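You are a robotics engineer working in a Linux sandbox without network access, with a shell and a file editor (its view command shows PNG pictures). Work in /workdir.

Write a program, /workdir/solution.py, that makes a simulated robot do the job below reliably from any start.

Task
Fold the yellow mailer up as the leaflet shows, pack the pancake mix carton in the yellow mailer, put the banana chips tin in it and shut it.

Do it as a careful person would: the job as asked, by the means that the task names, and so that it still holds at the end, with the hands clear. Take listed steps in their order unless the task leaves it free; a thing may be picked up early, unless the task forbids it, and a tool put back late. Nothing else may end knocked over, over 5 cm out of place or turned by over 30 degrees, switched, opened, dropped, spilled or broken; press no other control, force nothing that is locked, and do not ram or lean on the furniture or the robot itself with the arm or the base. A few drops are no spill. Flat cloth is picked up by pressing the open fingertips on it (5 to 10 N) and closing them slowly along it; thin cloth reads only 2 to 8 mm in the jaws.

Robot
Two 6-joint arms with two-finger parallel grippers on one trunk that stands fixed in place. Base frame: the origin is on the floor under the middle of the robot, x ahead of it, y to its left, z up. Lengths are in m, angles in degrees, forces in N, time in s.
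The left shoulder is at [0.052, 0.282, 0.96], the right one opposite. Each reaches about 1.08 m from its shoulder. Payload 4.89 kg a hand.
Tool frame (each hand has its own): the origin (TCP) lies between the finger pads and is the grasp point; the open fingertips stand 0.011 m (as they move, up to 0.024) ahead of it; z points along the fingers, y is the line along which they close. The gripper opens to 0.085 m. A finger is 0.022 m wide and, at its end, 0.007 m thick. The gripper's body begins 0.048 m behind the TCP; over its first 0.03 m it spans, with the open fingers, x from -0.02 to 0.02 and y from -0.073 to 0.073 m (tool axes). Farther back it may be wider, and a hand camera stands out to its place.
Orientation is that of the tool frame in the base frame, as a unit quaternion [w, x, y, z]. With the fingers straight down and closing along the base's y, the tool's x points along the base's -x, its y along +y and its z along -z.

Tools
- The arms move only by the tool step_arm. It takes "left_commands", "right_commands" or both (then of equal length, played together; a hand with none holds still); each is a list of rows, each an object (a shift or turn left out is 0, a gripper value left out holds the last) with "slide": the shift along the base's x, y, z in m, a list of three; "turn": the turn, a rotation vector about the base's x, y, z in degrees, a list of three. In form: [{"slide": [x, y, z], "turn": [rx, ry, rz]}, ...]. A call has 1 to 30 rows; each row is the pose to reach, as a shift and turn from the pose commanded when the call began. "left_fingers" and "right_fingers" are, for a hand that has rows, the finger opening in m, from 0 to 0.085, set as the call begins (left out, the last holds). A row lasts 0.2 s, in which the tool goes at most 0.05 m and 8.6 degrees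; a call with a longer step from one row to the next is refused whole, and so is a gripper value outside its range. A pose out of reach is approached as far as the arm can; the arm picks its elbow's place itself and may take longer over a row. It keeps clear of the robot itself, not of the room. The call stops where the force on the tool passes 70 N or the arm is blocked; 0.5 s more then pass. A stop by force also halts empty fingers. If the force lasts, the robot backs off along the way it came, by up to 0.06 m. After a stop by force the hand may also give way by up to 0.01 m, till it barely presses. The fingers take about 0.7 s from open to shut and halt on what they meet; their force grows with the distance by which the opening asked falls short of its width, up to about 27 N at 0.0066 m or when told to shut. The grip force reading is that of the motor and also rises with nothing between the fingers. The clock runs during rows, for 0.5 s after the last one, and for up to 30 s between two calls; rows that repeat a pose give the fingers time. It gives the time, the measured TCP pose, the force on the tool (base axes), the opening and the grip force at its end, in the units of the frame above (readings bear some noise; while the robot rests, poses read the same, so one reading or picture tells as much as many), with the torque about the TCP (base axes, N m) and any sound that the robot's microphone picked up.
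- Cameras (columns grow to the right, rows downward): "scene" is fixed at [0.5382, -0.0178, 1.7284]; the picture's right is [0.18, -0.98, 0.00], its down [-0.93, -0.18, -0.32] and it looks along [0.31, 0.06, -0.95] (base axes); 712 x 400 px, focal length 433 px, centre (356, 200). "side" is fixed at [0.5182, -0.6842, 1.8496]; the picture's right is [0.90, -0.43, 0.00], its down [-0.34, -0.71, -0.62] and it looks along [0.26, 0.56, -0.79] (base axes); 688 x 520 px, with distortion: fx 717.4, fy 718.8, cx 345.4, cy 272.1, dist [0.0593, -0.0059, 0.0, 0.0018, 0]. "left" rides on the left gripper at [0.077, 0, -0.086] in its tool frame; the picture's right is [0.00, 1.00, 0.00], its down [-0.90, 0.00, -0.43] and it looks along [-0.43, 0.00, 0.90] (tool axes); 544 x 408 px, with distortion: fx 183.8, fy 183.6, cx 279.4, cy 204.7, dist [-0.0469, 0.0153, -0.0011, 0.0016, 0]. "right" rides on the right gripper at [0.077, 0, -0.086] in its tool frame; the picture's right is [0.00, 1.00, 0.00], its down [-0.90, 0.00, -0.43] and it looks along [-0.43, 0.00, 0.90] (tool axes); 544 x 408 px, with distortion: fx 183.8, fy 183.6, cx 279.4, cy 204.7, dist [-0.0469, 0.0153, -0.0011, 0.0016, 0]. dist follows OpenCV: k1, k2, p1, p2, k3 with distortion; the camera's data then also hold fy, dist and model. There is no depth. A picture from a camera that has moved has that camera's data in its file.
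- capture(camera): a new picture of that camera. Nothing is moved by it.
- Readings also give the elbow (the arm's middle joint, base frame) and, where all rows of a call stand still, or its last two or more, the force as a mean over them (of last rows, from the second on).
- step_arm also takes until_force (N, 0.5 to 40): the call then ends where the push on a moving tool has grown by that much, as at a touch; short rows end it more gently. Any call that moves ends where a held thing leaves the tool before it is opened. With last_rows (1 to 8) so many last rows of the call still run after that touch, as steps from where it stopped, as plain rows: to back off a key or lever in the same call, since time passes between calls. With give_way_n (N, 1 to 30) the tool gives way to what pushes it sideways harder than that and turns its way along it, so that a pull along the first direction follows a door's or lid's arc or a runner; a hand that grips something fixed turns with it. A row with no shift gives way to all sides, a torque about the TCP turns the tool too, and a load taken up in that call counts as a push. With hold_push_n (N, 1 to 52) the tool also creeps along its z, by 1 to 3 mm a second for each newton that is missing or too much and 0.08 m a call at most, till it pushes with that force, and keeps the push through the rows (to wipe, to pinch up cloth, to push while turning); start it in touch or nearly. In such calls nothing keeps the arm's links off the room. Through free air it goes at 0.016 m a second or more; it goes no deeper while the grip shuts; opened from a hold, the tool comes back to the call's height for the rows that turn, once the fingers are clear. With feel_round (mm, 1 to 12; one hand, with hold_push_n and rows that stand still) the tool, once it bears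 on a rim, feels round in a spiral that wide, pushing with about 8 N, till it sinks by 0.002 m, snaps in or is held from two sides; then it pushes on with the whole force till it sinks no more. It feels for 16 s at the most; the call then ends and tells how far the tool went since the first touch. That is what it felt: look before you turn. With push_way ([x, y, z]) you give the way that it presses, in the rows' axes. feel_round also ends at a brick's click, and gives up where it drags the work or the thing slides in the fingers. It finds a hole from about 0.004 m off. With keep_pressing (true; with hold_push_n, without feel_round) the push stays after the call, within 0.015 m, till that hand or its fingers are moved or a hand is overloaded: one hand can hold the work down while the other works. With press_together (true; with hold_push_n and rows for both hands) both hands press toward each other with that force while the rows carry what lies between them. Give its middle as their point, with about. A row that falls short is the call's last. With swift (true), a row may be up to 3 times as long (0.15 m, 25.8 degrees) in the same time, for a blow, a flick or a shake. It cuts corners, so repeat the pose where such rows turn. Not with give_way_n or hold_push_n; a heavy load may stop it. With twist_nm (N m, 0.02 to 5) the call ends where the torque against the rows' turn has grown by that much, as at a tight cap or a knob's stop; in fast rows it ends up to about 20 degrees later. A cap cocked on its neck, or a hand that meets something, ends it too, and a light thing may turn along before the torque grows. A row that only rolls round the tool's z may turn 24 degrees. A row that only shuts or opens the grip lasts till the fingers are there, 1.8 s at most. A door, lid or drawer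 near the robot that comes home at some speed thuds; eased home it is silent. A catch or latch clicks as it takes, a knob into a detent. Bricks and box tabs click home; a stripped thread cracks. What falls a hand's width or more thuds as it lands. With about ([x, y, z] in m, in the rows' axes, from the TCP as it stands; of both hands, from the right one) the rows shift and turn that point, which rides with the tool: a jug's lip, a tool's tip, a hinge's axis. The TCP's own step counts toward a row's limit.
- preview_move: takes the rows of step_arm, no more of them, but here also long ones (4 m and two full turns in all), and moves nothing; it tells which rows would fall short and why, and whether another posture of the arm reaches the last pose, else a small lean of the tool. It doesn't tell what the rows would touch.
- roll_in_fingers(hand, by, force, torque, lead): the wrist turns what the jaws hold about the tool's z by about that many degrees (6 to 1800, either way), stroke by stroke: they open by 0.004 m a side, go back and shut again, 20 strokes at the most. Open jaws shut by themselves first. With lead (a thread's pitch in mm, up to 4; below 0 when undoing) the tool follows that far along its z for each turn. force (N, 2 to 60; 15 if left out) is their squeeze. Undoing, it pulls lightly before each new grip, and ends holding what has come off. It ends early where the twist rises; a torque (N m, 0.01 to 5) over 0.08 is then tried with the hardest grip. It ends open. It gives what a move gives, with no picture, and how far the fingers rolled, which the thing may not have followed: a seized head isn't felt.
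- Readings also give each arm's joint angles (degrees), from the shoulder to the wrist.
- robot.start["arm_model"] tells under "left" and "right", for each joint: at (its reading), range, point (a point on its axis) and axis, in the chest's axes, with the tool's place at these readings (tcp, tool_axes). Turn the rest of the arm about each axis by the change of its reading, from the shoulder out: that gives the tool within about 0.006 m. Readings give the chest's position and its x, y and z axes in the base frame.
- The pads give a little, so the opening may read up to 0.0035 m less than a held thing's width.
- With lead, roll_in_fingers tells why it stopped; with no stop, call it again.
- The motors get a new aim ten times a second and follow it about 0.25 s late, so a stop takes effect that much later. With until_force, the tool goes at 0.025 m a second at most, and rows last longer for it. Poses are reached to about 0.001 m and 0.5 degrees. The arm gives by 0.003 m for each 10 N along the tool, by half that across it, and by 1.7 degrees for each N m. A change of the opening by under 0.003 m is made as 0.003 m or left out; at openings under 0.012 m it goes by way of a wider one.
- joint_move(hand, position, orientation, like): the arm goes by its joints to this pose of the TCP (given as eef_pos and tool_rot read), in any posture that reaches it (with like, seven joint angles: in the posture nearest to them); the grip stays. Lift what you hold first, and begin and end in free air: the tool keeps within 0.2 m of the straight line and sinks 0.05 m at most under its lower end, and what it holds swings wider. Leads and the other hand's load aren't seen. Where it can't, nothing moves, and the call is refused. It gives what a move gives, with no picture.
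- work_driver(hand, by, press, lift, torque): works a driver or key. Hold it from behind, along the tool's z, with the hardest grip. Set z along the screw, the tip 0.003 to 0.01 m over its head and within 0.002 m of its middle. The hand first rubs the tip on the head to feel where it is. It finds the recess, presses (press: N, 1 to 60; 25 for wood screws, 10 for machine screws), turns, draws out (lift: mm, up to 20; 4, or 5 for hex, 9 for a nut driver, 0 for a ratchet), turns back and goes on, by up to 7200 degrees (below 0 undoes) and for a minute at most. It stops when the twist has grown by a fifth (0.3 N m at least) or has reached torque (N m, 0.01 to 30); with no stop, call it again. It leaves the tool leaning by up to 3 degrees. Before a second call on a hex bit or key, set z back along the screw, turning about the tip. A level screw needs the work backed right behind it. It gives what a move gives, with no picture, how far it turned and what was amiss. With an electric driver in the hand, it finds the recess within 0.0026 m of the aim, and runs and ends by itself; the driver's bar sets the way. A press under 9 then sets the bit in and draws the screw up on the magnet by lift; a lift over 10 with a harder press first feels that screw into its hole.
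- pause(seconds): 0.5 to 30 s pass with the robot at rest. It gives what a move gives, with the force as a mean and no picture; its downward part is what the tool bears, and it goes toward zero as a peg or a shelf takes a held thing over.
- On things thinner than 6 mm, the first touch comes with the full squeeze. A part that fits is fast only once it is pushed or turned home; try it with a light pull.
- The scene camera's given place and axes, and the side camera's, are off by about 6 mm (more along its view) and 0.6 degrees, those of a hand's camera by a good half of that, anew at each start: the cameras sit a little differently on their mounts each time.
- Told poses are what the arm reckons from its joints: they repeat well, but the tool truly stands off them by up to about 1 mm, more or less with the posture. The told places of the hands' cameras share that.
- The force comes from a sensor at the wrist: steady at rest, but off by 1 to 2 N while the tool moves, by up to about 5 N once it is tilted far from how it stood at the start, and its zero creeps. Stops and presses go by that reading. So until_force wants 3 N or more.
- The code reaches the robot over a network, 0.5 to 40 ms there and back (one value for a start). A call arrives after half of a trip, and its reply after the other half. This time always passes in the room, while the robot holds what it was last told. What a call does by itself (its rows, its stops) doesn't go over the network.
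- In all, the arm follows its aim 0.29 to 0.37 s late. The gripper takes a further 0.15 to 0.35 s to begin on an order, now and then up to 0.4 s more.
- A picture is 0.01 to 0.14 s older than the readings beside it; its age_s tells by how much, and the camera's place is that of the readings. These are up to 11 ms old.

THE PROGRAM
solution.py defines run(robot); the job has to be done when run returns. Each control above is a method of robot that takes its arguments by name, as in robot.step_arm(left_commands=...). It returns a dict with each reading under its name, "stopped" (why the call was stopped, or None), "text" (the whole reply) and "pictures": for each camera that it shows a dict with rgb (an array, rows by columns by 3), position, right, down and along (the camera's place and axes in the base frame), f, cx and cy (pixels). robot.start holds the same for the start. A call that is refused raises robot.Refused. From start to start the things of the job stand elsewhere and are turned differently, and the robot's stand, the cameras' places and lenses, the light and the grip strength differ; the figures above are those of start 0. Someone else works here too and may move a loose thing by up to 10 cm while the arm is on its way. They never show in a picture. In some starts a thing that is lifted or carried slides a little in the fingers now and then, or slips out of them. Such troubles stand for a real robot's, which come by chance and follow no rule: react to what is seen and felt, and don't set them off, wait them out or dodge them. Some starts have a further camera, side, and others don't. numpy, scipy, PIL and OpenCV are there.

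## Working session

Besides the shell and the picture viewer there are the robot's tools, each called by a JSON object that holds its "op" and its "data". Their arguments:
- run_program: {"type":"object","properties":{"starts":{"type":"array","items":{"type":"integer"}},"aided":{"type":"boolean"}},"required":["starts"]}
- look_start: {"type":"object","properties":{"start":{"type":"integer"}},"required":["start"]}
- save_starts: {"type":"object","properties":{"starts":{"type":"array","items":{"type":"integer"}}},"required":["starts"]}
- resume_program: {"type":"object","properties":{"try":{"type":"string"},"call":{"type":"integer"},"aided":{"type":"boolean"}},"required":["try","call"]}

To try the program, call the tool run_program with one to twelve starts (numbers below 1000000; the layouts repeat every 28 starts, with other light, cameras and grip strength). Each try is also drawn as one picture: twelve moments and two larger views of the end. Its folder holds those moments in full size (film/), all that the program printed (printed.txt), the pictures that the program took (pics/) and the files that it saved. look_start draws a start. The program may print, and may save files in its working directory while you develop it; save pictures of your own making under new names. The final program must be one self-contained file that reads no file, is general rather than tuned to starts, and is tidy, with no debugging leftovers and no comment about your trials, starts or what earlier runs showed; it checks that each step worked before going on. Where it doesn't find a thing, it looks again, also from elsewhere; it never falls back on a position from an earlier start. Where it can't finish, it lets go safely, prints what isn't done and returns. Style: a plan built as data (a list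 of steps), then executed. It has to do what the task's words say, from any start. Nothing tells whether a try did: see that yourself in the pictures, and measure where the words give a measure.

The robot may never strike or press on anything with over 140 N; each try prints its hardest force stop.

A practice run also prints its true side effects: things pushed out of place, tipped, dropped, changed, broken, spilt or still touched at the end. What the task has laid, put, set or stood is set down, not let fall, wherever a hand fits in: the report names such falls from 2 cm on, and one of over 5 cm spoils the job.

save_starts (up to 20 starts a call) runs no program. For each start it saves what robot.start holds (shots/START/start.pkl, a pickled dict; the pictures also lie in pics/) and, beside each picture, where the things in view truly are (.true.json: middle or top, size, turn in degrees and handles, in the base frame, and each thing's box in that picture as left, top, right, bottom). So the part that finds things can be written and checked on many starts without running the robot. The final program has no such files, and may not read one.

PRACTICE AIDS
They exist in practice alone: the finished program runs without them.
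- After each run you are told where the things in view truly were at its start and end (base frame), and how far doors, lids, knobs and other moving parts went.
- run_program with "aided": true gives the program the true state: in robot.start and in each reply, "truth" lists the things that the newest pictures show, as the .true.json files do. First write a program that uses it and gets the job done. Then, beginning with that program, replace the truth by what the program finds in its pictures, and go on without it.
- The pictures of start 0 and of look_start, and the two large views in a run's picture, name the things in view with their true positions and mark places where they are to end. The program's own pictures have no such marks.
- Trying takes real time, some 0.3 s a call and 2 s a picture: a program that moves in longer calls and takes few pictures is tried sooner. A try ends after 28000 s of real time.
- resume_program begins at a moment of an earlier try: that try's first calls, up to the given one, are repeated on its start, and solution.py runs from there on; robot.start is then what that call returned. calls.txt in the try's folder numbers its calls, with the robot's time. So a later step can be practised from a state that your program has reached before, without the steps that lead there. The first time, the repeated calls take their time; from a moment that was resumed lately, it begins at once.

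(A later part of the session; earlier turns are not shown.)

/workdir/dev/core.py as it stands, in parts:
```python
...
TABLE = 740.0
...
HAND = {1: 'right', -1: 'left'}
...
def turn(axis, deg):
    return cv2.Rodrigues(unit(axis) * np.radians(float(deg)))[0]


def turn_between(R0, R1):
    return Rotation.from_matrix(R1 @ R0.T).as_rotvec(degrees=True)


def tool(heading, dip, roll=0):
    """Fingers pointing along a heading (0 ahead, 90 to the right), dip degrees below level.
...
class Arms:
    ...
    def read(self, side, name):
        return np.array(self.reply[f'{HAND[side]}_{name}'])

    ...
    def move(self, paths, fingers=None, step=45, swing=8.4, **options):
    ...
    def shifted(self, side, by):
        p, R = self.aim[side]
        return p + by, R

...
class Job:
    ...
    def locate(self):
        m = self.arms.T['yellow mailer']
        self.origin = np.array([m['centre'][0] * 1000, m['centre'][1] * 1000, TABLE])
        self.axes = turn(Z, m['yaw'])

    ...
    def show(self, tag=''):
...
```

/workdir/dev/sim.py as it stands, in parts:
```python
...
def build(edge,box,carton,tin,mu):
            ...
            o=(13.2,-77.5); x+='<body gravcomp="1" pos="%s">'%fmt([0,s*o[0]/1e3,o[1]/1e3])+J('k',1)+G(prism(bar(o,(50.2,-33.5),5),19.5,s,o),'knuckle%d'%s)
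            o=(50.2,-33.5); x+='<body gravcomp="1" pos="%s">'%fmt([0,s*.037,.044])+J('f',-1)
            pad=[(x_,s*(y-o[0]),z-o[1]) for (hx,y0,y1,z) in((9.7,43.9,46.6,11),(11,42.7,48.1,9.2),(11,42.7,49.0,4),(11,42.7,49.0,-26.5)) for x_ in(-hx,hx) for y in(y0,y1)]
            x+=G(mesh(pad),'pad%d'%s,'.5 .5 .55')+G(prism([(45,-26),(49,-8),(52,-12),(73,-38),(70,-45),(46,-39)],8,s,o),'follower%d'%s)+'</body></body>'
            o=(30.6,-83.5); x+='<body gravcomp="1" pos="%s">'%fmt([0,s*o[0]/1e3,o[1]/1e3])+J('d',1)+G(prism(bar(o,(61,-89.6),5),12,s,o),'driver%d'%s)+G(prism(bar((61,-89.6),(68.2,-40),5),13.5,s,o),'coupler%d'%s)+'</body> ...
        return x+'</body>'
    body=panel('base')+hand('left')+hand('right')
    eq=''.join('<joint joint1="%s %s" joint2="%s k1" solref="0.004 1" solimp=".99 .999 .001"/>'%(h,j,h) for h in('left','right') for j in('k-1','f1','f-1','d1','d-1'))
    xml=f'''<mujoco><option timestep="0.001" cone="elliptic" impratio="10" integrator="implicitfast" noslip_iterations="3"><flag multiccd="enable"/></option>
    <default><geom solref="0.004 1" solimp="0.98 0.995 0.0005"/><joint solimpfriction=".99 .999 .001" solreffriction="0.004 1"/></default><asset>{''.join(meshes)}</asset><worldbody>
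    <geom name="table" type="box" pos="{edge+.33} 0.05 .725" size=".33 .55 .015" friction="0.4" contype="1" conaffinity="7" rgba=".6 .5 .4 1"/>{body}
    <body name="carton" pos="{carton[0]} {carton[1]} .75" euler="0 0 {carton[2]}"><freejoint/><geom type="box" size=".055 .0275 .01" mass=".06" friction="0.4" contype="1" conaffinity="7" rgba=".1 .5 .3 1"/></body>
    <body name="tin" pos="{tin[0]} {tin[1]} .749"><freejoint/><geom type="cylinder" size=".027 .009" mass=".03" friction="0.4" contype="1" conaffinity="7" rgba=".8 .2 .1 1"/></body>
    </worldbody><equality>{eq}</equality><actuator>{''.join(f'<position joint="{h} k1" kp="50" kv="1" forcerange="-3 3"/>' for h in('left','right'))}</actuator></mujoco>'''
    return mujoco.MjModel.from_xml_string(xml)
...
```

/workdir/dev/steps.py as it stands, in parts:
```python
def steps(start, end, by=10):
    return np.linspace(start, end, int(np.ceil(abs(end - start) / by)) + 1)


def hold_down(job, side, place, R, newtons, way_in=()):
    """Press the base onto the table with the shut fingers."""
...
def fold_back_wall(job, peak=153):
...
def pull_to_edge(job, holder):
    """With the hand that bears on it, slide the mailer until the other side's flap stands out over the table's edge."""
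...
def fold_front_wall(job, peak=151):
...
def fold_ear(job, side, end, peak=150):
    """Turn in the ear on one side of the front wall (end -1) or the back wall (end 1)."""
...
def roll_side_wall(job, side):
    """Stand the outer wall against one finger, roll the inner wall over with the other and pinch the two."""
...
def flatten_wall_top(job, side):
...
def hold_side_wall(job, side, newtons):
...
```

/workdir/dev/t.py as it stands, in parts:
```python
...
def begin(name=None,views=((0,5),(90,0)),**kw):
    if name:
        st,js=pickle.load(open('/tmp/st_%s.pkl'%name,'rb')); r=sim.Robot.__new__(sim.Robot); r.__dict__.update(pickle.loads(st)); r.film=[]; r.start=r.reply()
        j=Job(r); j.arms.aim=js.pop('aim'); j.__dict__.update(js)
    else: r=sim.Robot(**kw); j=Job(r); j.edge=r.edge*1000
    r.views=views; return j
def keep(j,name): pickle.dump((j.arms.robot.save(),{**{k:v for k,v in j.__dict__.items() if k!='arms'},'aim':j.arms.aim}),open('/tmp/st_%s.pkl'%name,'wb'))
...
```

```bash
cd /workdir/dev; cat steps.py; cat main.py; cat t.py; cat t1.py
```

```text
def steps(start, end, by=10):
    return np.linspace(start, end, int(np.ceil(abs(end - start) / by)) + 1)


def hold_down(job, side, place, R, newtons, way_in=()):
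    """Press the base onto the table with the shut fingers."""
    arms = job.arms
    spot = np.array([*place, CARD])
    arms.move({side: [*way_in, job.against(spot + 25 * Z, -Z, R), job.against(spot + 8 * Z, -Z, R)]}, {side: 0})
    free = arms.force(side)
    arms.move({side: [job.against(spot - newtons / 4 * Z, -Z, R)]}, step=4)
    arms.press({side: free}, newtons)


def square_up(job, goal, yaw=-90):
    """Slide the blank with a finger on each back ear."""
    arms = job.arms
    level = turn(Z, -90)
    hands = {side: level @ tool(-side * 35, 60) for side in HAND}

    def poses(origin, axes, height):
        return {side: (origin + axes @ (side * 108, 82, CARD + height) + Z * tip_extent(R, -Z) - R[:, 2] * tip_length(0), R)
                for side, R in hands.items()}

    def at(height):
        return {side: [pose] for side, pose in poses(job.origin, job.axes, height).items()}

    arms.move(at(90), {1: 0, -1: 0})
    arms.move(at(8))
    free = {side: arms.force(side) for side in HAND}
    arms.move(at(-2), step=4)
    arms.press(free, 8)
    job.show('press')
    depth = {side: arms.aim[side][0] - pose[0] for side, (pose,) in at(0).items()}
    spin = turn_between(job.axes, turn(Z, yaw))[2]
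    way = [poses(job.origin + (goal - job.origin) * t, turn(Z, spin * t) @ job.axes, 0) for t in steps(0, 1, 0.1)]
    arms.move({side: [(w[side][0] + depth[side], w[side][1]) for w in way] for side in HAND}, step=15)
    job.show('slid')
    arms.move({side: [arms.shifted(side, 12 * Z), arms.shifted(side, 90 * Z)] for side in HAND})


def fold_back_wall(job, peak=153):
    arms = job.arms
    holder, pusher = tool(0, 19), tool(80, 38, 90)

    def lifting(angle, inward=0.0, out=0):
        """On the tuck flap's edge, or that share of the way from there to the back wall."""
        along, way = np.array([0, cos(angle), sin(angle)]), np.array([0, -sin(angle), cos(angle)])
        R = tool(80 + 25 * min(1, 3 * inward), 38 + 22 * min(1, 3 * inward), 90)
        place = np.array([-58 + 18 * inward - out, 54, CARD / 2]) + (184 - 134 * inward) * along - way * CARD / 2
        return job.against(place, way, R, 14)

    low = np.array([-58, 238, 2.0])
    arms.move({1: [job.at((30, -130, 110), holder), job.against(np.array([30, -104, 12.0]), -Z, holder)],
               -1: [job.at((-150, 200, 120), pusher), job.against(low - 32 * X + 20 * Z, -Z, pusher),
                    job.against(low - 32 * X, -Z, pusher)]}, {1: 0, -1: 0})
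    arms.move({1: [job.against(np.array([30, -104, -4.5]), -Z, holder)]}, step=4)
    job.show('seesaw')
    arms.move({-1: [job.against(low, -Z, pusher)]}, step=15)
    arms.move({1: [job.against(np.array([30, -104, 12.0]), -Z, holder)]}, step=5)
    hold_down(job, 1, (15, -20), holder, 26)
    job.show('hold')
    arms.move({-1: [lifting(t) for t in steps(5, 25)]}, step=12)
    arms.move({-1: [lifting(t) for t in steps(35, 135)]}, step=35)
    job.show('up')
    job.locate()
    arms.move({-1: [lifting(135, t) for t in steps(0, 1, 0.12)]}, step=20)
    job.show('slid')
    arms.move({-1: [lifting(t, 1) for t in steps(135, peak + 5, 5)]}, step=5)
    job.show('peak')
    arms.wait(8)
    job.show('held')
    arms.move({-1: [lifting(t, 1) for t in steps(peak + 5, 132)] + [lifting(132, t) for t in steps(1, 0, 0.12)]}, step=20)
    arms.move({-1: [lifting(t) for t in steps(132, 80)] + [lifting(80, out=50)]}, step=35)
    job.show('off')
    arms.move({1: [arms.shifted(1, 30 * Z), job.at((30, -150, 60), holder)]}, step=30)
    job.show('done')


def pull_to_edge(job, holder):
    """With the hand that bears on it, slide the mailer until the other side's flap stands out over the table's edge."""
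    arms = job.arms
    for _ in range(3):
        job.locate()
        missing = (job.origin + job.axes @ (-holder * 198, -49.5, 0))[0] - job.edge + 25
        if abs(missing) < 3:
            return
        arms.move({holder: [arms.shifted(holder, -X * (missing + 3 * np.sign(missing))), arms.shifted(holder, -X * missing)]}, step=8)
        job.show('pulled %.0f' % missing)
    job.locate()


def fold_front_wall(job, peak=151):
    arms = job.arms
    holder, pusher = tool(90, 41, 90), tool(0, 45)
    hinge = np.array([24, -54, CARD / 2])

    def lifting(angle):
        along, way = np.array([0, -cos(angle), sin(angle)]), np.array([0, sin(angle), cos(angle)])
        if angle < 45:
            return job.at(hinge + 62.5 * along - way * CARD / 2 + pusher @ (11, 0, 13 + (45 - angle) / 9), pusher)
        return job.at(hinge + 49.5 * along - way * CARD / 2 + pusher @ (11, 0, 0), pusher)

    hold_down(job, -1, (-62, 25), holder, 28, [job.at((-200, 10, 150), holder), job.at((-110, 15, 60), holder)])
    job.show('hold')
    pull_to_edge(job, -1)
    arms.move({1: [job.at((30, -150, 30), pusher), job.at((30, -135, -25), pusher), lifting(-8)]})
    for a, b in ((0, 30), (30, peak + 8)):
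        arms.move({1: [lifting(t) for t in steps(a, b)]}, step=6 if b < 50 else 12)
        job.show('up %d' % b)
    arms.wait(8)
    arms.move({1: [lifting(t) for t in steps(peak + 8, 60)] + [job.at((150, -130, 80), pusher)]}, step=20)
    job.show('off')
    arms.move({-1: [arms.shifted(-1, 22 * Z)]}, step=10)
    job.locate()
    hold_down(job, -1, (-58, 5), holder, 26)
    job.locate()


def fold_ear(job, side, end, peak=150):
    """Turn in the ear on one side of the front wall (end -1) or the back wall (end 1)."""
    arms = job.arms
    flip = np.array([side, -end, 1])

    def pushing(angle, out=0):
        R = tool(-side * (90 + end * np.interp(angle, (0, 150), (20, -12))), 42, -side * 90)
        along, way = np.array([cos(angle), sin(angle), 0]), np.array([-sin(angle), cos(angle), 0])
        place = flip * (np.array([85, -55, 17]) + 36 * along - way * CARD / 2)
        return job.against(place - out * R[:, 2], flip * way, R)

    arms.move({side: [pushing(-55, 50), pushing(-55)]}, {side: 0})
    arms.move({side: [pushing(t) for t in steps(-45, 90, 12)]}, step=9)
    job.show('ear 90')
    arms.move({side: [pushing(t) for t in steps(90, peak, 12)]}, step=9)
    job.show('ear peak')
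    arms.wait(4)
    arms.move({side: [pushing(t) for t in steps(peak, 50, 20)] + [pushing(50, 70)]}, step=20)
    job.show('ear off')


def raise_side_wall(job, side):
    """Swing a side flap up by its front edge, which stands out over the table's edge."""
    arms = job.arms
    R = tool(0, 45, -side * 90)
    pull_to_edge(job, -side)

    def lifting(angle, out=0):
        along, way = np.array([side * cos(angle), 0, sin(angle)]), np.array([-side * sin(angle), 0, cos(angle)])
        return job.against(np.array([side * 88.3, -38 - out, CARD / 2]) + 110 * along - way * CARD / 2, way, R, 14)

    arms.move({side: [job.at((side * 198, -80, 60), R), lifting(-6, 35), lifting(-6)]})
    for a, b in ((0, 30), (30, 70), (70, 92)):
        arms.move({side: [lifting(t) for t in steps(a, b)]}, step=10 if b < 50 else 20)
        job.show('side %d' % b)
    arms.wait(3)
    arms.move({side: [lifting(t) for t in steps(92, 35)] + [lifting(35, 40)]}, step=25)
    job.show('side off')


def roll_side_wall(job, side):
    """Stand the outer wall against one finger, roll the inner wall over with the other and pinch the two."""
    arms = job.arms
    wide, outside = 58, 90.2

    def inner_tip(u, z, dip, opening=wide):
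        place = (side * (u + opening / 2 * sin(dip)), 0, z - opening / 2 * cos(dip))
        return job.at(place, tool(-side * 90, dip, -side * 90), opening)

    def rising(angle, back=0):
        r = np.interp(angle, (50, 90), (116, 106)) + back
        return inner_tip(88.3 + r * cos(angle) + 6 * sin(angle), CARD / 2 + r * sin(angle) - 6 * cos(angle),
                         np.interp(angle, (50, 90), (42, 30)))

    def rolling(angle):
        u, z = 88.3 - 44 * sin(angle) + 2.5 * cos(angle), 64.5 + 44 * cos(angle) + 1.5 * sin(angle)
        return inner_tip(u, z, max(30, np.degrees(np.arcsin(max(0, outside - u) / wide))))

    arms.move({side: [rising(36, 45), rising(36)]}, {side: wide})
    job.show('open')
    arms.move({side: [rising(t) for t in steps(36, 90)]}, step=20)
    job.show('risen')
    for a, b in ((10, 45), (45, 90)):
        arms.move({side: [rolling(t) for t in steps(a, b)]}, step=9)
        job.show('roll %d' % b)
    arms.move({side: [inner_tip(outside - wide * sin(dip), np.interp(dip, (52, 90), (66, 40)), dip) for dip in steps(58, 90, 8)]}, step=9)
    job.show('upright')
    for opening, z in ((46, 33), (34, 27), (23, 22), (13, 22)):
        arms.move({side: [inner_tip(outside + 0.5 - opening, z, 90, opening)] * 2}, {side: opening})
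    job.show('w 13')
    arms.clicks = 0
    for k in range(1, 9):
        arms.move({side: [job.at((side * (84.2 + 0.9 * k), 0, 22 - 1.2 * k), tool(-side * 90, 90 + 2 * k, -side * 90), 13)] * 2})
        job.show('lock %d' % k)
        if arms.clicks >= 2:
            break
    arms.move({side: [job.at((side * 85, 0, 22), tool(-side * 90, 90, -side * 90), 30)]}, {side: 30})
    job.show('locked')


def flatten_wall_top(job, side):
    arms = job.arms
    R = tool(-side * 90, 90, -side * 90)
    arms.move({side: [job.at((side * 85, -5, 82), R, 30)]})
    arms.move({side: [job.at((side * 83, -5, 73), R)] * 3}, {side: 0})
    arms.move({side: [job.at((side * 83, -5, 58), R)] * 8}, step=5)
    job.show('flattened')
    arms.move({side: [job.at((side * 85, -5, 80), R)]})
    job.show('up')


def hold_side_wall(job, side, newtons):
    arms = job.arms
    R = tool(-side * 90, 90, -side * 90)
    arms.move({side: [job.at((side * 85, -8, 82), R, 32)] * 3}, {side: 32})
    arms.move({side: [job.at((side * 85, -8, 28), R, 10)]})
    free = arms.force(side)
    arms.move({side: [arms.aim[side]] * 4}, {side: 0})
    if newtons:
        arms.press({side: free}, newtons)
    job.show('holding w=%.1f' % arms.opening(side))


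def let_go_wall(job, side):
    arms = job.arms
    R = tool(-side * 90, 90, -side * 90)
    arms.move({side: [job.at((side * 85, -8, 28), R, 10)] * 3}, {side: 30})
    arms.move({side: [job.at((side * 85, -8, 90), R, 30), job.at((side * 200, -60, 150), R, 30)]})


def slide_back(job):
    """With a hand on each side wall, slide the mailer in from the table's edge."""
    arms = job.arms
    by = np.array([job.edge + 72 - job.origin[0], 0, 0])
    lifted = {side: job.at((side * 85, -8, 29), tool(-side * 90, 90, -side * 90), 10) for side in HAND}
    arms.move({side: [(p, R), (p + by, R)] for side, (p, R) in lifted.items()}, step=15)
    job.origin = job.origin + by
    job.show('slid back')


def pack_carton(job):
    arms = job.arms
    t = arms.T['pancake mix carton']
    c, yaw = np.array(t['centre']) * 1000, t['yaw']
    yaw = (yaw - 60 + 90) % 180 - 90 + 60
    R = turn(Z, yaw) @ np.diag([1., -1, -1])
    def at(z): return np.array([c[0], c[1], TABLE + z + tip_length(55)]), R
    arms.move({-1: [at(150), at(50)]}, {-1: 80})
    arms.move({-1: [at(10)]}, step=20)
    arms.move({-1: [at(10)] * 4}, {-1: 53})
    log('grip', arms.opening(-1), arms.read(-1, 'grip_force') if 'left_grip_force' in arms.reply else '')
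    R = turn(X, 7) @ tool(90, 90)
    spot = np.array([0, 3, 25.0])
    arms.move({-1: [at(110), job.at(spot + (-200, -30, 100), R, 55), job.at(spot - R[:, 2] * 70 - 14 * Y, R, 55)]}, step=35)
    job.show('over')
    arms.move({-1: [job.at(spot - R[:, 2] * 20 - 2 * Y, R, 55), job.at(spot, R, 55)]}, step=12)
    job.show('in')
    arms.move({}, {-1: 60})
    job.show('released')
    arms.move({-1: [job.at(spot - R[:, 2] * 20 - 2 * Y, R, 55), job.at(spot - R[:, 2] * 70 - 14 * Y, R, 55), job.at((-220, -60, 150), R, 55)]}, step=30)
    job.show('out')
    log(job.axes.T @ (np.array(arms.T['pancake mix carton']['centre']) * 1000 - job.origin), arms.T['pancake mix carton']['yaw'])


def pack_tin(job):
    arms = job.arms
    c = np.array(arms.T['banana chips tin']['centre']) * 1000
    R = turn(Z, -90) @ tool(0, 90)
    def at(z): return np.array([c[0], c[1], TABLE + z + tip_length(54)]), R
    arms.move({1: [at(150), at(50)]}, {1: 80})
    arms.move({1: [at(4)]}, step=20)
    arms.move({1: [at(4)] * 4}, {1: 50})
    log('grip', arms.opening(1), arms.read(1, 'grip_force') if 'right_grip_force' in arms.reply else '')
    R = tool(0, 90)
    spot = np.array([0, -6, 28.0])
    arms.move({1: [at(110), job.at(spot + (200, -30, 90), R, 54), job.at(spot + (0, -15, 70), R, 54), job.at(spot + 25 * Z, R, 54)]}, step=35)
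    arms.move({1: [job.at(spot, R, 54)]}, step=8)
    job.show('in')
    arms.move({}, {1: 64})
    arms.move({1: [job.at(spot + (0, -8, 60), R, 54), job.at((220, -60, 150), R, 54)]}, step=30)
    job.show('out')
    log(job.axes.T @ (np.array(arms.T['banana chips tin']['centre']) * 1000 - job.origin))


def fold_wing(job, side, peak=158):
    arms = job.arms
    holder = -side
    H = tool(side * 90, 60)
    grip = np.array([holder * 8, -54.5, 36.0])
    arms.move({holder: [job.at(grip - H[:, 2] * 70, H, 24)]}, {holder: 24})
    arms.move({holder: [job.at(grip, H, 3)]}, step=25)
    free = arms.force(holder)
    arms.move({holder: [arms.aim[holder]] * 4}, {holder: 0})
    arms.press({holder: free}, 20)
    job.show('holding')
    flip = np.array([side, 1, 1])

    def pushing(angle, out=0):
        R = tool(-side * np.interp(angle, (0, 60, 160), (110, 90, 35)), 30, -side * 90)
        along, way = np.array([cos(angle), -sin(angle), 0]), np.array([-sin(angle), -cos(angle), 0])
        place = flip * (np.array([77, 56, 106]) + 39 * along - way * CARD / 2)
        return job.against(place - out * R[:, 2], flip * way, R)

    arms.move({side: [job.at((side * 200, 30, 130), pushing(0)[1]), pushing(-25, 50), pushing(-25)][1:]}, {side: 0})
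    for a, b in ((-15, 30), (30, 90), (90, peak + 8)):
        arms.move({side: [pushing(t) for t in steps(a, b, 12)]}, step=9)
        job.show('wing %d' % b)
    arms.wait(7)
    arms.move({side: [pushing(t) for t in steps(peak + 8, 60, 20)] + [pushing(60, 80)]}, step=20)
    job.show('wing off')
    arms.move({holder: [job.at(grip, H, 3)] * 3}, {holder: 24})
    arms.move({holder: [job.at(grip - H[:, 2] * 60, H, 24), job.at((holder * 220, -60, 150), H, 24)]})
    job.show('let go')


def hold_wall_top(job, side):
    arms = job.arms
    R = tool(-side * 90, 45, -side * 90)
    spot = np.array([side * 84.5, -22, 66.0])
    arms.move({side: [job.against(spot + (side * 40, 0, 30), -Z, R), job.against(spot + 8 * Z, -Z, R)]}, {side: 0})
    free = arms.force(side)
    arms.move({side: [job.against(spot - 4 * Z, -Z, R)]}, step=4)
    arms.press({side: free}, 18)
    job.show('top held')


def fold_tuck_flap(job):
    arms = job.arms
    hinge = np.array([0, 56, 168.8])

    def gripping(angle, out=0):
        R = tool(0, 90 - angle, 90)
        return job.at(hinge - R[:, 2] * (14 + out), R, 3)

    arms.move({1: [job.at((180, -20, 270), tool(0, 90, 90)), gripping(0, 65)]}, {1: 40})
    arms.move({1: [gripping(0)]}, step=25)
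    arms.move({1: [gripping(0)] * 4}, {1: 0})
    job.show('flap gripped')
    for a, b in ((0, 30), (30, 95)):
        arms.move({1: [gripping(t) for t in steps(a, b, 7)]})
        job.show('flap %d' % b)
    arms.wait(3)
    arms.move({1: [gripping(t) for t in steps(95, 52, 8)]})
    arms.move({}, {1: 30})
    arms.move({1: [gripping(52, 60)]}, step=25)
    job.show('flap off')


def shut_lid(job):
    arms = job.arms
    wide = 40

    def cupping(lid, depth, lean, opening=wide):
        """The rear fingertip on the lid, `depth` short of the flap's crease; the hand leans to the front."""
        along, outward = np.array([0, -sin(lid), cos(lid)]), np.array([0, cos(lid), sin(lid)])
        R = tool(0, 90 - lean, 90)
        tip = np.array([0, 55, 64.5]) + (104.3 - depth) * along + outward * CARD / 2
        return job.at(tip - np.array([0, cos(lean), sin(lean)]) * opening / 2, R, opening)

    arms.move({1: [cupping(0, -65, 0), cupping(0, -35, 0)]}, {1: wide})
    job.show('over')
    for d in (-5, 16):
        arms.move({1: [cupping(0, d, 0)]}, step=7)
        job.show('cup %d' % d)
    for a, b in ((0, 25), (25, 50), (50, 58), (58, 64)):
        arms.move({1: [cupping(t, np.interp(t, (0, 55), (16, 24)), np.interp(t, (0, 55), (0, 38))) for t in steps(a, b, 5)]}, step=10)
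        job.show('lid %d' % b)
    for lid, lean, opening in ((66, 25, 50), (69, 10, 62)):
        arms.move({1: [cupping(lid, 26, lean, opening)]}, {1: opening})
        job.show('lid %d' % lid)
    arms.move({1: [cupping(t, 26, np.interp(t, (69, 80), (10, 0)), 62) for t in steps(69, 92, 4)]}, step=6)
    job.show('shut')
    arms.wait(8)
    arms.move({1: [arms.shifted(1, 60 * Z)]}, step=10)
    job.show('off')
    arms.move({-1: [arms.shifted(-1, 12 * Z), arms.shifted(-1, job.axes @ (-80, 0, 80))]}, step=20)
    arms.wait(3)
    job.show('end')


def run(robot):
    j = Job(robot); j.edge = 655; a = j.arms
    def fine(t):
        q = [a.T['right ' + n]['now'] for n in ('outer wall', 'wall top', 'inner wall')]
        log(t, q, '%.1f' % sum(q), j.axes.T @ a.force(1), '%.1f' % a.opening(1), j.axes.T @ (a.pose(1)[0] - j.origin))
        return q[1] > 80 and sum(q) > 266
    def end():
        a.move({}, {1: 40}); fine('let go'); a.wait(8); fine('later'); robot.capture(camera='side'); log(a.reply['text'][:300])
    fine('start')
    def pose(u, z, tilt, w=13): return j.at((u, 0, z), tool(-90, 90 + tilt, -90), w)
    for u, z, t in ((84.5, 28, 0), (85.5, 27, 0), (86.5, 26, 0), (87.5, 25, 3), (88, 24, 6), (88.5, 23, 8), (89, 22, 10), (89.5, 20, 12)):
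        a.move({1: [pose(u, z, t)] * 3})
        if fine('A %s %s %s' % (u, z, t)): return end()
    a.move({1: [pose(85, 22, 0)] * 3}); fine('back')
    a.move({1: [pose(85, 22, 0, 9)] * 4}, {1: 0}); fine('pinch')
    for i in range(9):
        a.move({1: [a.shifted(1, -2.5 * Z)] * 2})
        if fine('down'): return end()
        if a.force(1)[2] > 50: break
    end()
import sys,time,pickle,cv2,numpy as np,sim,os
def load(files=('core.py','steps.py')):
    g={}
    for f in files: exec(compile(open(f).read(),f,'exec'),g)
    return g
G=load(); globals().update({k:v for k,v in G.items() if k[0]!='_'})
def begin(name=None,views=((0,5),(90,0)),**kw):
    if name:
        st,js=pickle.load(open('/tmp/st_%s.pkl'%name,'rb')); r=sim.Robot.__new__(sim.Robot); r.__dict__.update(pickle.loads(st)); r.film=[]; r.start=r.reply()
        j=Job(r); j.arms.aim=js.pop('aim'); j.__dict__.update(js)
    else: r=sim.Robot(**kw); j=Job(r); j.edge=r.edge*1000
    r.views=views; return j
def keep(j,name): pickle.dump((j.arms.robot.save(),{**{k:v for k,v in j.__dict__.items() if k!='arms'},'aim':j.arms.aim}),open('/tmp/st_%s.pkl'%name,'wb'))
def film(j,pick=None,cols=5):
    F=j.arms.robot.film; F=[F[i] for i in pick] if pick else F
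    ims=[np.vstack(f[1]) for f in F]
    while len(ims)%cols: ims.append(ims[0]*0)
    cv2.imwrite('../m.png',np.vstack([np.hstack(ims[i:i+cols]) for i in range(0,len(ims),cols)]))
    print(open('log.txt').read())
from t import *
j=begin(edge=.675,box=(.725,0.02,-90),carton=(.81,.36,113),tin=(.85,-.33),views=((0,20),(90,0)))
fold_back_wall(j); j.locate(); fold_front_wall(j); j.locate(); fold_ear(j,1,-1); fold_ear(j,1,1); keep(j,'ears')
raise_side_wall(j,1); j.locate(); keep(j,'raised'); roll_side_wall(j,1); flatten_wall_top(j,1); j.locate(); hold_side_wall(j,1,20); keep(j,'rolled')
log('=====')
a=j.arms; a.move({-1:[a.shifted(-1,30*Z),j.at((-190,-10,110),tool(90,41,90))]}); j.locate()
fold_ear(j,-1,-1); fold_ear(j,-1,1); raise_side_wall(j,-1); j.locate(); roll_side_wall(j,-1); flatten_wall_top(j,-1); j.locate(); hold_side_wall(j,-1,0); slide_back(j); let_go_wall(j,-1); let_go_wall(j,1); j.locate(); keep(j,'box')
print(open('log.txt').read())
```

```bash
cd /workdir/dev; sed -n '1,/^open |/p' /tmp/o.txt | grep -v '^       ' | cut -c1-160 | head -60
```

```text
seesaw | fw=-2 | 0,0 -90 tilt5 L0,0,0 R0,0,1
hold | fw=-1 bw=4 lid=3 | 1,0 -91  L0,0,-1 R0,1,24
up | fw=0 bw=130 lid=7 tf=1 | 2,0 -92  L0,0,2 R1,1,25
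slid | bw=132 lid=2 tf=0 | 0,-1 -92  L0,0,4 R0,0,23
peak | bw=146 rbe=-6 lbe=-6 | -1,-6 -89  L-2,-4,20 R0,-2,28
held |  | 0,-6 -88  L0,-1,17 R0,-3,23
off | bw=85 lid=1 rbe=0 lbe=0 | 0,-6 -88  L0,0,0 R0,-2,25
done | bw=84 | 0,-6 -88  L0,0,0 R0,0,0
hold | bw=83 | 0,0 -88  L-1,0,24 R0,0,0
pulled 29 | bw=82 | 0,-27 -87  L0,3,26 R0,0,0
pulled 5 |  | 0,-4 -86  L2,3,16 R0,0,0
up 30 | fw=29 bw=81 | 0,0 -86  L0,2,29 R0,-3,-2
up 159 | fw=146 bw=82 rfe=-4 lfe=-4 | 1,1 -85  L0,2,29 R-1,-12,28
off | fw=86 bw=80 rfe=0 rbe=-1 lfe=0 lbe=-1 | 1,2 -85  L-1,1,26 R0,0,0
ear 90 | fw=93 bw=84 rfe=87 | 0,2 -83  L-1,3,18 R2,-1,0
ear peak | fw=82 bw=83 rfe=149 | 0,1 -84  L-2,1,25 R2,1,2
ear off | fw=77 bw=84 rfe=83 | 1,0 -85  L-1,-1,24 R0,0,0
ear 90 | bw=82 lid=3 rbe=82 rlw=44 | -2,-2 -86  L-6,-1,24 R6,-1,4
ear peak | bw=73 lid=0 rbe=138 rlw=78 | -2,0 -85  L-6,0,25 R4,-2,4
ear off | bw=84 lid=1 rbe=77 rlw=39 | 0,3 -83  L-3,4,18 R0,0,0
pulled 19 |  | -1,-18 -82  L0,1,25 R0,0,0
pulled 3 | bw=81 | 0,-3 -82  L1,3,22 R0,0,0
side 30 | bw=84 row=23 rwt=5 riw=4 | 0,2 -80  L1,1,20 R1,0,-1
side 70 | bw=80 rbe=83 row=66 rwt=4 | 0,4 -79  L1,3,24 R2,-2,2
side 92 | bw=82 rbe=77 row=29 rwt=0 riw=0 | 0,4 -78  L1,4,22 R0,0,0
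side off | fw=78 bw=81 | 0,5 -78  L0,3,22 R0,0,0
open |  | 0,1 -77  L0,2,22 R0,0,0
```

```bash
cd /workdir/dev; sed -i 's/ noslip_iterations="3"//' sim.py; time python t1.py > /tmp/o.txt 2>&1; grep -v '^       ' /tmp/o.txt | cut -c1-130 | sed -n '13,200p'
```

```text
up 159 | fw=147 rfe=-7 lfe=-7 | 0,2 -84  L0,2,30 R-1,-13,26
off | fw=84 bw=82 rfe=0 lfe=0 | 0,5 -82  L-1,2,27 R0,0,0
ear 90 | fw=93 bw=84 lid=1 rfe=87 | 0,2 -81  L-1,1,26 R1,0,1
ear peak | fw=81 bw=83 lid=0 rfe=149 | 0,2 -81  L-1,1,25 R3,1,3
ear off | fw=77 bw=84 lid=1 rfe=83 | 0,0 -82  L-1,-1,25 R0,0,0
ear 90 | fw=79 bw=83 lid=3 rfe=82 rbe=80 rlw=42 | -3,-1 -83  L-6,-1,23 R6,0,0
ear peak | bw=77 lid=1 rfe=81 rbe=138 rlw=29 | -3,0 -82  L-5,0,24 R1,-2,2
ear off | fw=80 bw=84 rfe=80 rbe=77 rlw=30 | -2,2 -81  L-3,1,25 R0,0,0
pulled 24 | bw=72 lid=0 llw=-1 | -3,-25 -83 tilt28 L-1,-6,22 R0,0,0
pulled -10 | bw=80 llw=0 | 1,8 -84  L-2,-4,28 R0,0,0
side 30 | fw=81 bw=82 lid=1 rbe=76 row=22 rwt=5 riw=4 | 0,3 -81  L-1,2,25 R2,-1,-1
side 70 | row=17 rwt=0 riw=0 | 0,4 -81  L0,2,25 R0,0,0
side 92 | bw=84 rfe=79 rbe=75 | 0,4 -81  L0,2,24 R0,0,0
side off | bw=86 | 0,4 -81  L-1,0,25 R0,0,0
open | rbe=74 | 0,0 -81  L2,0,14 R0,0,0
risen | fw=80 bw=80 rfe=81 rbe=80 row=57 rwt=1 | 0,0 -81  L-1,0,25 R2,0,0
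roll 45 | bw=72 lid=0 rfe=88 rbe=87 row=83 rwt=-7 riw=-6 rlw=51 | -1,0 -81  L-1,0,23 R6,0,0
roll 90 | bw=67 rfe=86 rbe=83 row=77 rwt=9 riw=13 rlw=75 | -1,0 -81  L-4,0,29 R14,2,36
upright | bw=73 rfe=89 rbe=88 row=87 rwt=4 riw=21 rlw=36 | -1,-1 -81  L-3,0,26 R2,-4,13
w 13 | bw=76 rfe=88 row=86 rwt=-1 riw=8 | -1,-1 -81  L-10,0,36 R7,-10,55
lock 1 | row=85 rwt=0 riw=9 | -2,-1 -81  L-1,0,9 R6,2,52
lock 2 | bw=77 rwt=1 riw=11 | -2,-1 -81  L-7,0,39 R7,-11,60
lock 3 | rwt=2 riw=12 | -2,-1 -81  L-1,0,4 R6,5,49
  SHORT 1 [ 0.1 -3.1 25.4]
lock 4 | row=84 rwt=3 riw=14 | -2,-2 -81  L-5,0,28 R7,4,52
  SHORT 1 [ 0.6 -6.  24.9]
lock 5 | bw=78 rfe=87 rbe=86 row=79 rwt=13 | -2,-2 -81  L-4,-1,51 R24,-16,126
lock 6 | bw=79 rfe=83 rbe=77 row=32 rwt=67 riw=37 rlw=34 | -9,-1 -81  L-4,0,8 R35,-7,77
lock 7 | rfe=82 row=33 rwt=66 | -11,-1 -81  L-3,0,9 R35,-4,82
lock 8 | row=35 riw=36 | -12,-1 -81  L-14,0,33 R31,-5,83
  SHORT 1 [  1.1  -6.6 -33.5]
locked | bw=74 row=17 rwt=73 riw=37 rlw=31 | -15,-1 -81  L-12,1,26 R35,-2,38
flattened | fw=79 bw=78 rfe=90 rbe=90 row=90 rwt=0 riw=0 rlw=34 | -18,-2 -81  L-7,0,31 R6,1,41
up | rfe=89 rbe=89 rwt=1 | -18,-2 -81  L-5,-1,22 R3,0,-5
holding w=17.8 | fw=78 rfe=106 rbe=105 row=93 rwt=0 riw=15 | -1,-4 -81  L-3,-1,13 R14,1,78
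=====
ear 90 | fw=55 bw=54 rfe=111 rbe=111 row=103 rwt=-46 riw=43 rlw=35 lfe=84 | -3,0 -81  L-2,0,-1 R4,1,77
ear peak | fw=48 bw=51 rbe=112 row=104 rwt=-56 riw=51 lfe=127 | -3,-1 -80  L-3,1,-3 R3,2,70
ear off | fw=49 bw=48 rfe=113 row=105 rwt=-100 riw=95 lfe=70 | -3,0 -81  L0,0,0 R3,0,64
ear 90 | fw=47 bw=44 row=106 rwt=-107 riw=102 lfe=69 lbe=67 | 2,-2 -81  L-3,-1,1 R11,-11,66
ear peak | bw=37 rbe=110 lbe=104 | 1,-1 -82  L-2,-2,-2 R5,-8,63
ear off | fw=50 bw=48 rbe=112 row=105 rwt=-109 riw=104 lfe=68 lbe=58 | -1,-1 -81  L0,0,0 R5,0,55
pulled -62 | fw=60 bw=56 rfe=109 rbe=108 row=100 rwt=-111 riw=111 | 1,56 -82  L0,0,0 R0,-9,64
pulled -6 | fw=64 bw=60 rfe=108 rbe=106 row=98 rwt=-112 riw=113 | -1,5 -82  L0,0,0 R0,-9,63
side 30 | fw=69 bw=66 rbe=107 row=97 riw=119 rlw=36 lfe=67 lbe=57 low=16 lwt=5 liw=4 | -2,3 -82 tilt4 L-1,0,-2 R10,-10,46
side 70 | fw=67 bw=65 rbe=106 rwt=-113 riw=121 lfe=74 lbe=73 low=58 | -3,3 -82 tilt6 L-1,0,-1 R10,-1,58
side 92 | fw=66 bw=64 riw=122 lfe=87 lbe=87 low=86 lwt=4 liw=3 | -3,3 -82 tilt7 L-2,0,-1 R9,-1,57
side off | fw=75 bw=69 rfe=90 rbe=90 row=90 lfe=70 lbe=61 low=38 lwt=0 liw=0 | -7,2 -81  L0,0,0 R7,0,63
open | fw=76 bw=70 rwt=-112 lbe=62 | -3,1 -81  L0,0,0 R1,-8,46
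risen | lfe=88 lbe=88 low=87 lwt=4 liw=3 | -3,0 -81  L-1,0,0 R-1,1,60
roll 45 | bw=71 lfe=101 lbe=98 low=93 lwt=27 liw=13 | -2,0 -81  L-4,0,2 R-1,1,60
roll 90 | fw=77 lfe=93 lbe=97 low=89 lwt=67 liw=24 | -3,0 -81  L-3,0,2 R0,2,57
upright | fw=78 bw=73 lbe=96 low=90 lwt=58 liw=60 | -3,0 -81  L-2,0,4 R0,-3,66
w 13 | fw=79 bw=74 lfe=89 lbe=90 lwt=51 liw=120 | -2,0 -81  L-1,0,3 R1,-1,60
lock 1 | bw=75 lwt=52 | -2,0 -81  L-3,0,14 R1,-1,60
lock 2 | fw=80 lwt=54 | -2,0 -81  L-2,0,2 R1,-1,60
lock 3 | bw=76 riw=121 lfe=90 liw=121 | -2,0 -81  L-4,1,2 R2,-1,60
lock 4 | rwt=-111 riw=120 lwt=55 liw=122 | -2,0 -81  L-4,0,2 R0,-1,60
lock 5 | lwt=56 | -2,0 -81  L0,0,1 R0,-1,61
lock 6 | rwt=-110 liw=123 | -2,0 -81  L-8,1,4 R1,-1,60
lock 7 | riw=119 lwt=58 liw=122 | -2,0 -81  L6,0,5 R-1,-1,61
lock 8 |  | -2,0 -81  L7,0,6 R1,-1,60
locked | fw=79 lfe=89 lbe=89 low=89 lwt=48 liw=113 | -2,0 -81 tilt1 L6,0,-2 R1,-1,61
flattened | fw=78 bw=77 lid=1 rfe=89 rbe=89 rwt=-112 riw=121 lfe=75 lbe=74 low=47 lwt=30 liw=87 | -3,0 -81  L10,-3,35 R-2,-4,64
up | fw=77 lid=0 lfe=72 lbe=71 low=42 lwt=32 liw=71 | -3,0 -81  L0,0,0 R-3,-3,63
holding w=-6.4 | fw=79 bw=75 rfe=90 rbe=90 lfe=83 lbe=59 low=21 lwt=37 liw=85 | 1,-3 -79  L0,5,2 R-1,-2,64
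slid back | fw=76 bw=74 rfe=100 rbe=98 row=92 rwt=-110 riw=117 lfe=70 lbe=61 low=32 lwt=32 liw=72 | -17,-12 -81  L0,0,0 R6,-13,52

real	0m58.569s
user	0m58.089s
sys	0m0.138s
```

```bash
cd /workdir/dev; python - <<'E'
s=open('steps.py').read()
s=s.replace('''def raise_side_wall(job, side):
    """Swing a side flap up by its front edge, which stands out over the table's edge."""
    arms = job.arms
    R = tool(0, 45, -side * 90)
    pull_to_edge(job, -side)
''','''def carry(job, sides, origin, yaw):
    """Take the mailer to a new place with the hands that bear on it or grip it."""
    arms = job.arms
    spin = turn_between(job.axes, turn(Z, yaw))[2]
    way = [(job.origin + (origin - job.origin) * t, turn(Z, spin * t)) for t in steps(0, 1, 0.25)]
    arms.move({side: [(o + Q @ (arms.aim[side][0] - job.origin), Q @ arms.aim[side][1]) for o, Q in way] for side in sides}, step=8, swing=2)
    job.origin, job.axes = origin, turn(Z, yaw)


def bring_over_edge(job, side, drag):
    """Slide and turn the mailer until the front corner of a side flap stands out over the table's edge."""
    arms = job.arms
    corner, yaw = (side * 198, -49.5, 0), -90 - side * 7
    job.locate()
    if drag:
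        hold_down(job, side, (side * 180, 15), tool(-side * 60, 55, -side * 90), 14)
    for _ in range(3):
        goal = np.array([job.edge - 25 - (turn(Z, yaw) @ corner)[0], job.origin[1], TABLE])
        carry(job, HAND if drag else [-side], goal, yaw)
        job.locate()
        missing = (job.origin + job.axes @ corner)[0] - job.edge + 25
        job.show('carried %.0f' % missing)
        if abs(missing) < 4:
            break
    if drag:
        arms.move({side: [arms.shifted(side, 40 * Z)]})


def raise_side_wall(job, side):
    """Swing a side flap up by its front edge, which stands out over the table's edge."""
    arms = job.arms
    R = tool(0, 45, -side * 90)
''')
open('steps.py','w').write(s)
E
cat > t1.py <<'E'
from t import *
j=begin(edge=.675,box=(.725,0.02,-90),carton=(.81,.36,113),tin=(.85,-.33),views=((0,20),(90,0)))
fold_back_wall(j); j.locate(); fold_front_wall(j); j.locate(); fold_ear(j,1,-1); fold_ear(j,1,1); keep(j,'ears')
bring_over_edge(j,1,True); raise_side_wall(j,1); j.locate(); keep(j,'raised'); roll_side_wall(j,1); flatten_wall_top(j,1); j.locate(); hold_side_wall(j,1,20); keep(j,'rolled')
print(open('log.txt').read())
E
python t1.py > /tmp/o.txt 2>&1; sed -n '/ear off/,$p' /tmp/o.txt | cut -c1-130 | paste - - | sed 's/\t */ || /' | cut -c1-210
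```

```text
ear off | fw=77 bw=84 lid=1 rfe=83 | 0,0 -82  L-1,-1,25 R0,0,0 || L.pad>base 31; R.pad>rfe 3 | arms 248 elbow 86 
ear 90 | fw=79 bw=83 lid=3 rfe=82 rbe=80 rlw=42 | -3,-1 -83  L-6,-1,23 R6,0,0 || L.pad>base 31; R.pad>rbe 4; R.coupler>rlw 18 | arms 280 elbow 43 
ear peak | bw=77 lid=1 rfe=81 rbe=138 rlw=29 | -3,0 -82  L-5,0,24 R1,-2,2 || L.pad>base 32; R.coupler>rlw 5; R.pad>rbe 3; R.driver>rlw 1 | arms 248 elbow 86 
ear off | fw=80 bw=84 rfe=80 rbe=77 rlw=30 | -2,2 -81  L-3,1,25 R0,0,0 || L.pad>base 32; R.pad>rbe 3 | arms 248 elbow 73 
carried 4 | bw=82 lid=0 rbe=76 | 0,0 -95  L-2,-9,28 R1,5,11 || L.pad>base 34; R.pad>riw 18 | arms 334 elbow 81 
carried 2 |  | 0,0 -96  L-2,-10,25 R1,5,13 || L.pad>base 31; R.pad>riw 18 | arms 334 elbow 80 
side 30 | fw=81 bw=81 rfe=79 rbe=75 row=25 rwt=5 riw=4 | 1,3 -96  L0,-2,26 R2,0,-1 || L.pad>base 32; R.pad>riw 2 | arms 310 elbow 110 
side 70 | fw=80 bw=79 rfe=83 rbe=83 row=66 rwt=4 | 1,4 -95  L1,0,23 R1,-2,0 || L.pad>base 27; R.pad>riw 4 | arms 279 elbow 114 
side 92 | bw=76 rfe=90 rbe=90 row=90 rlw=32 | 1,5 -94  L0,1,26 R1,-1,2 || L.pad>base 28; R.pad>riw 3 | arms 247 elbow 109 
side off | bw=77 rfe=83 rbe=78 row=47 rwt=0 riw=0 rlw=31 | 1,5 -94  L0,0,22 R0,0,0 || L.pad>base 29; R.pad>riw 2 | arms 247 elbow 109 
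open | fw=81 bw=78 rfe=82 rbe=77 row=46 | 0,0 -94  L0,0,23 R0,0,0 || L.pad>base 29 | arms 338 elbow 100 
risen | fw=80 bw=76 rfe=88 rbe=88 row=86 rwt=3 riw=3 rlw=32 | 0,0 -94  L0,0,25 R1,0,1 || L.pad>base 28; R.pad>riw 1 | arms 316 elbow 98 
roll 45 | rfe=95 rbe=93 row=91 rwt=28 riw=13 | 0,0 -94  L0,0,25 R1,0,5 || L.pad>base 26; R.pad>riw 4 | arms 278 elbow 95 
roll 90 | fw=81 bw=77 rfe=92 rbe=97 row=90 rwt=70 riw=19 rlw=31 | 0,0 -94  L0,0,25 R0,0,4 || L.pad>base 27; R.pad>riw 5 | arms 241 elbow 91 
upright | fw=82 bw=80 rfe=96 rbe=99 row=91 riw=47 | 0,0 -94  L-1,0,25 R1,0,4 || L.pad>base 29; R.pad>riw 5 | arms 160 elbow 73 
w 13 | bw=81 rfe=89 rbe=90 row=89 rwt=65 riw=109 | 0,0 -94  L0,0,22 R-2,-2,2 || L.pad>base 26; R.pad>riw 4; R.pad>row 13 | arms 165 elbow 74 
lock 1 | rfe=90 row=90 rwt=66 riw=110 | 0,0 -94  L-1,0,25 R-2,0,4 || L.pad>base 25; R.pad>row 3; R.pad>riw 4 | arms 173 elbow 75 
lock 2 | bw=82 riw=111 rlw=30 | 0,0 -94  L0,0,25 R-1,0,4 || L.pad>base 25; R.pad>riw 3; R.pad>row 3 | arms 169 elbow 74 
lock 3 | rwt=67 riw=112 | 0,0 -94  L0,0,25 R-1,0,4 || L.pad>base 26; R.pad>row 3; R.pad>riw 3 | arms 164 elbow 73 
lock 4 | riw=113 | 0,0 -94  L0,0,25 R0,1,5 || L.pad>base 26; R.pad>row 5; R.pad>riw 5 | arms 160 elbow 71 
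lock 5 | fw=83 | 0,0 -94  L0,0,22 R-1,-2,3 || L.pad>base 26; R.pad>row 8; R.pad>riw 8 | arms 156 elbow 70 
lock 6 | bw=83 | 0,0 -94  L0,0,24 R0,0,9 || L.pad>base 25; R.pad>row 12; R.pad>riw 12 | arms 151 elbow 69 
  SOUND ['heard: click, click'] || lock 7 | fw=84 bw=84 rwt=90 riw=91 | 0,0 -94  L0,0,25 R-2,0,9
       L.pad>base 26; R.pad>row 19; R.pad>riw 19 | arms 147 elbow 68  || locked | fw=85 bw=85 riw=90 rlw=27 | 0,0 -94  L0,0,22 R0,0,0
       L.pad>base 29; R.pad>riw 1; R.plug>rlw 1 | arms 162 elbow 72  || flattened | rwt=91 rlw=28 | 0,0 -94  L0,0,24 R0,0,16
       L.pad>base 29; R.pad>rwt 17 | arms 189 elbow 75  || up | rwt=90 rlw=29 | 0,0 -94  L0,0,25 R0,0,0
       L.pad>base 29; R.pad>rwt 6 | arms 202 elbow 75  || holding w=9.2 |  | 0,0 -94  L0,0,25 R0,0,17
       L.pad>base 29; R.pad>row 32; R.pad>riw 26 | arms 178 elbow 75  || 
```

```bash
cd /workdir; ls runs; grep -h -E 'ear|locked|upright' runs/01[0-3]*/log.txt | cut -c1-140 | tail -22
```

```text
003_start20
004_start20
005_start20
006_start20
007_start20
008_start20
009_start20
009_start29
010_start20
011_start20
012_start20
013_start20
014_start20
015_start20
ear 90 t 88.2 {'rfe': 89, 'fw': 86, 'bw': 74, 'lid': 5} [0. 0. 1.] -91.0 0 L [-1.4  4.5 18.1] R [ 1.5 -1.   1.4]
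ear peak t 90.1 {'rfe': 148, 'fw': 80, 'bw': 74, 'lid': 5} [0. 0. 1.] -91.0 0 L [-1.6  4.3 18.2] R [ 1.1 -0.5  0.8]
ear off t 97.3 {'rfe': 86, 'fw': 79, 'bw': 74, 'lid': 5} [0. 0. 1.] -91.0 0 L [-2.   3.9 18.1] R [-0.6 -1.   1.1]
ear 90 t 103.0 {'rfe': 86, 'fw': 79, 'rbe': 88, 'bw': 77, 'lid': 5} [0. 0. 1.] -91.0 0 L [-1.   4.2 17.7] R [ 1.4 -1.1  2. ]
ear peak t 104.9 {'rfe': 86, 'fw': 79, 'rbe': 143, 'bw': 72, 'lid': 5} [0. 0. 1.] -91.0 0 L [-0.9  3.9 17.9] R [ 0.6 -1.4  2.1]
ear off t 112.1 {'rfe': 86, 'fw': 79, 'rbe': 82, 'bw': 72, 'lid': 5} [0. 0. 1.] -91.0 0 L [-1.8  3.5 18. ] R [-0.4 -1.2  1. ]
upright t 138.2 {'riw': 64, 'rfe': 102, 'rwt': 54, 'row': 92, 'fw': 79, 'rbe': 103, 'bw': 72, 'lid': 5} [0. 0. 1.] -90.0 0 L [ 0.5  3.4 18. 
ear 90 | rfe=90 fw=92 | 0,0 -89  L-1,-4,24 R2,-1,2
ear peak | rfe=151 fw=87 | 0,0 -89  L-1,-4,24 R1,0,1
ear off | rfe=89 fw=86 | 0,1 -89  L-2,-3,24 R-1,-1,1
ear 90 | rbe=90 bw=90 | 0,1 -89  L0,-4,24 R2,0,1
ear peak | rbe=148 bw=84 | 0,1 -89  L-1,-3,23 R1,-1,2
ear off | rbe=85 | 0,1 -89  L-1,-3,24 R0,-1,0
upright | riw=27 rwt=89 bw=84 | 0,0 -88  L0,3,22 R0,-1,2
```

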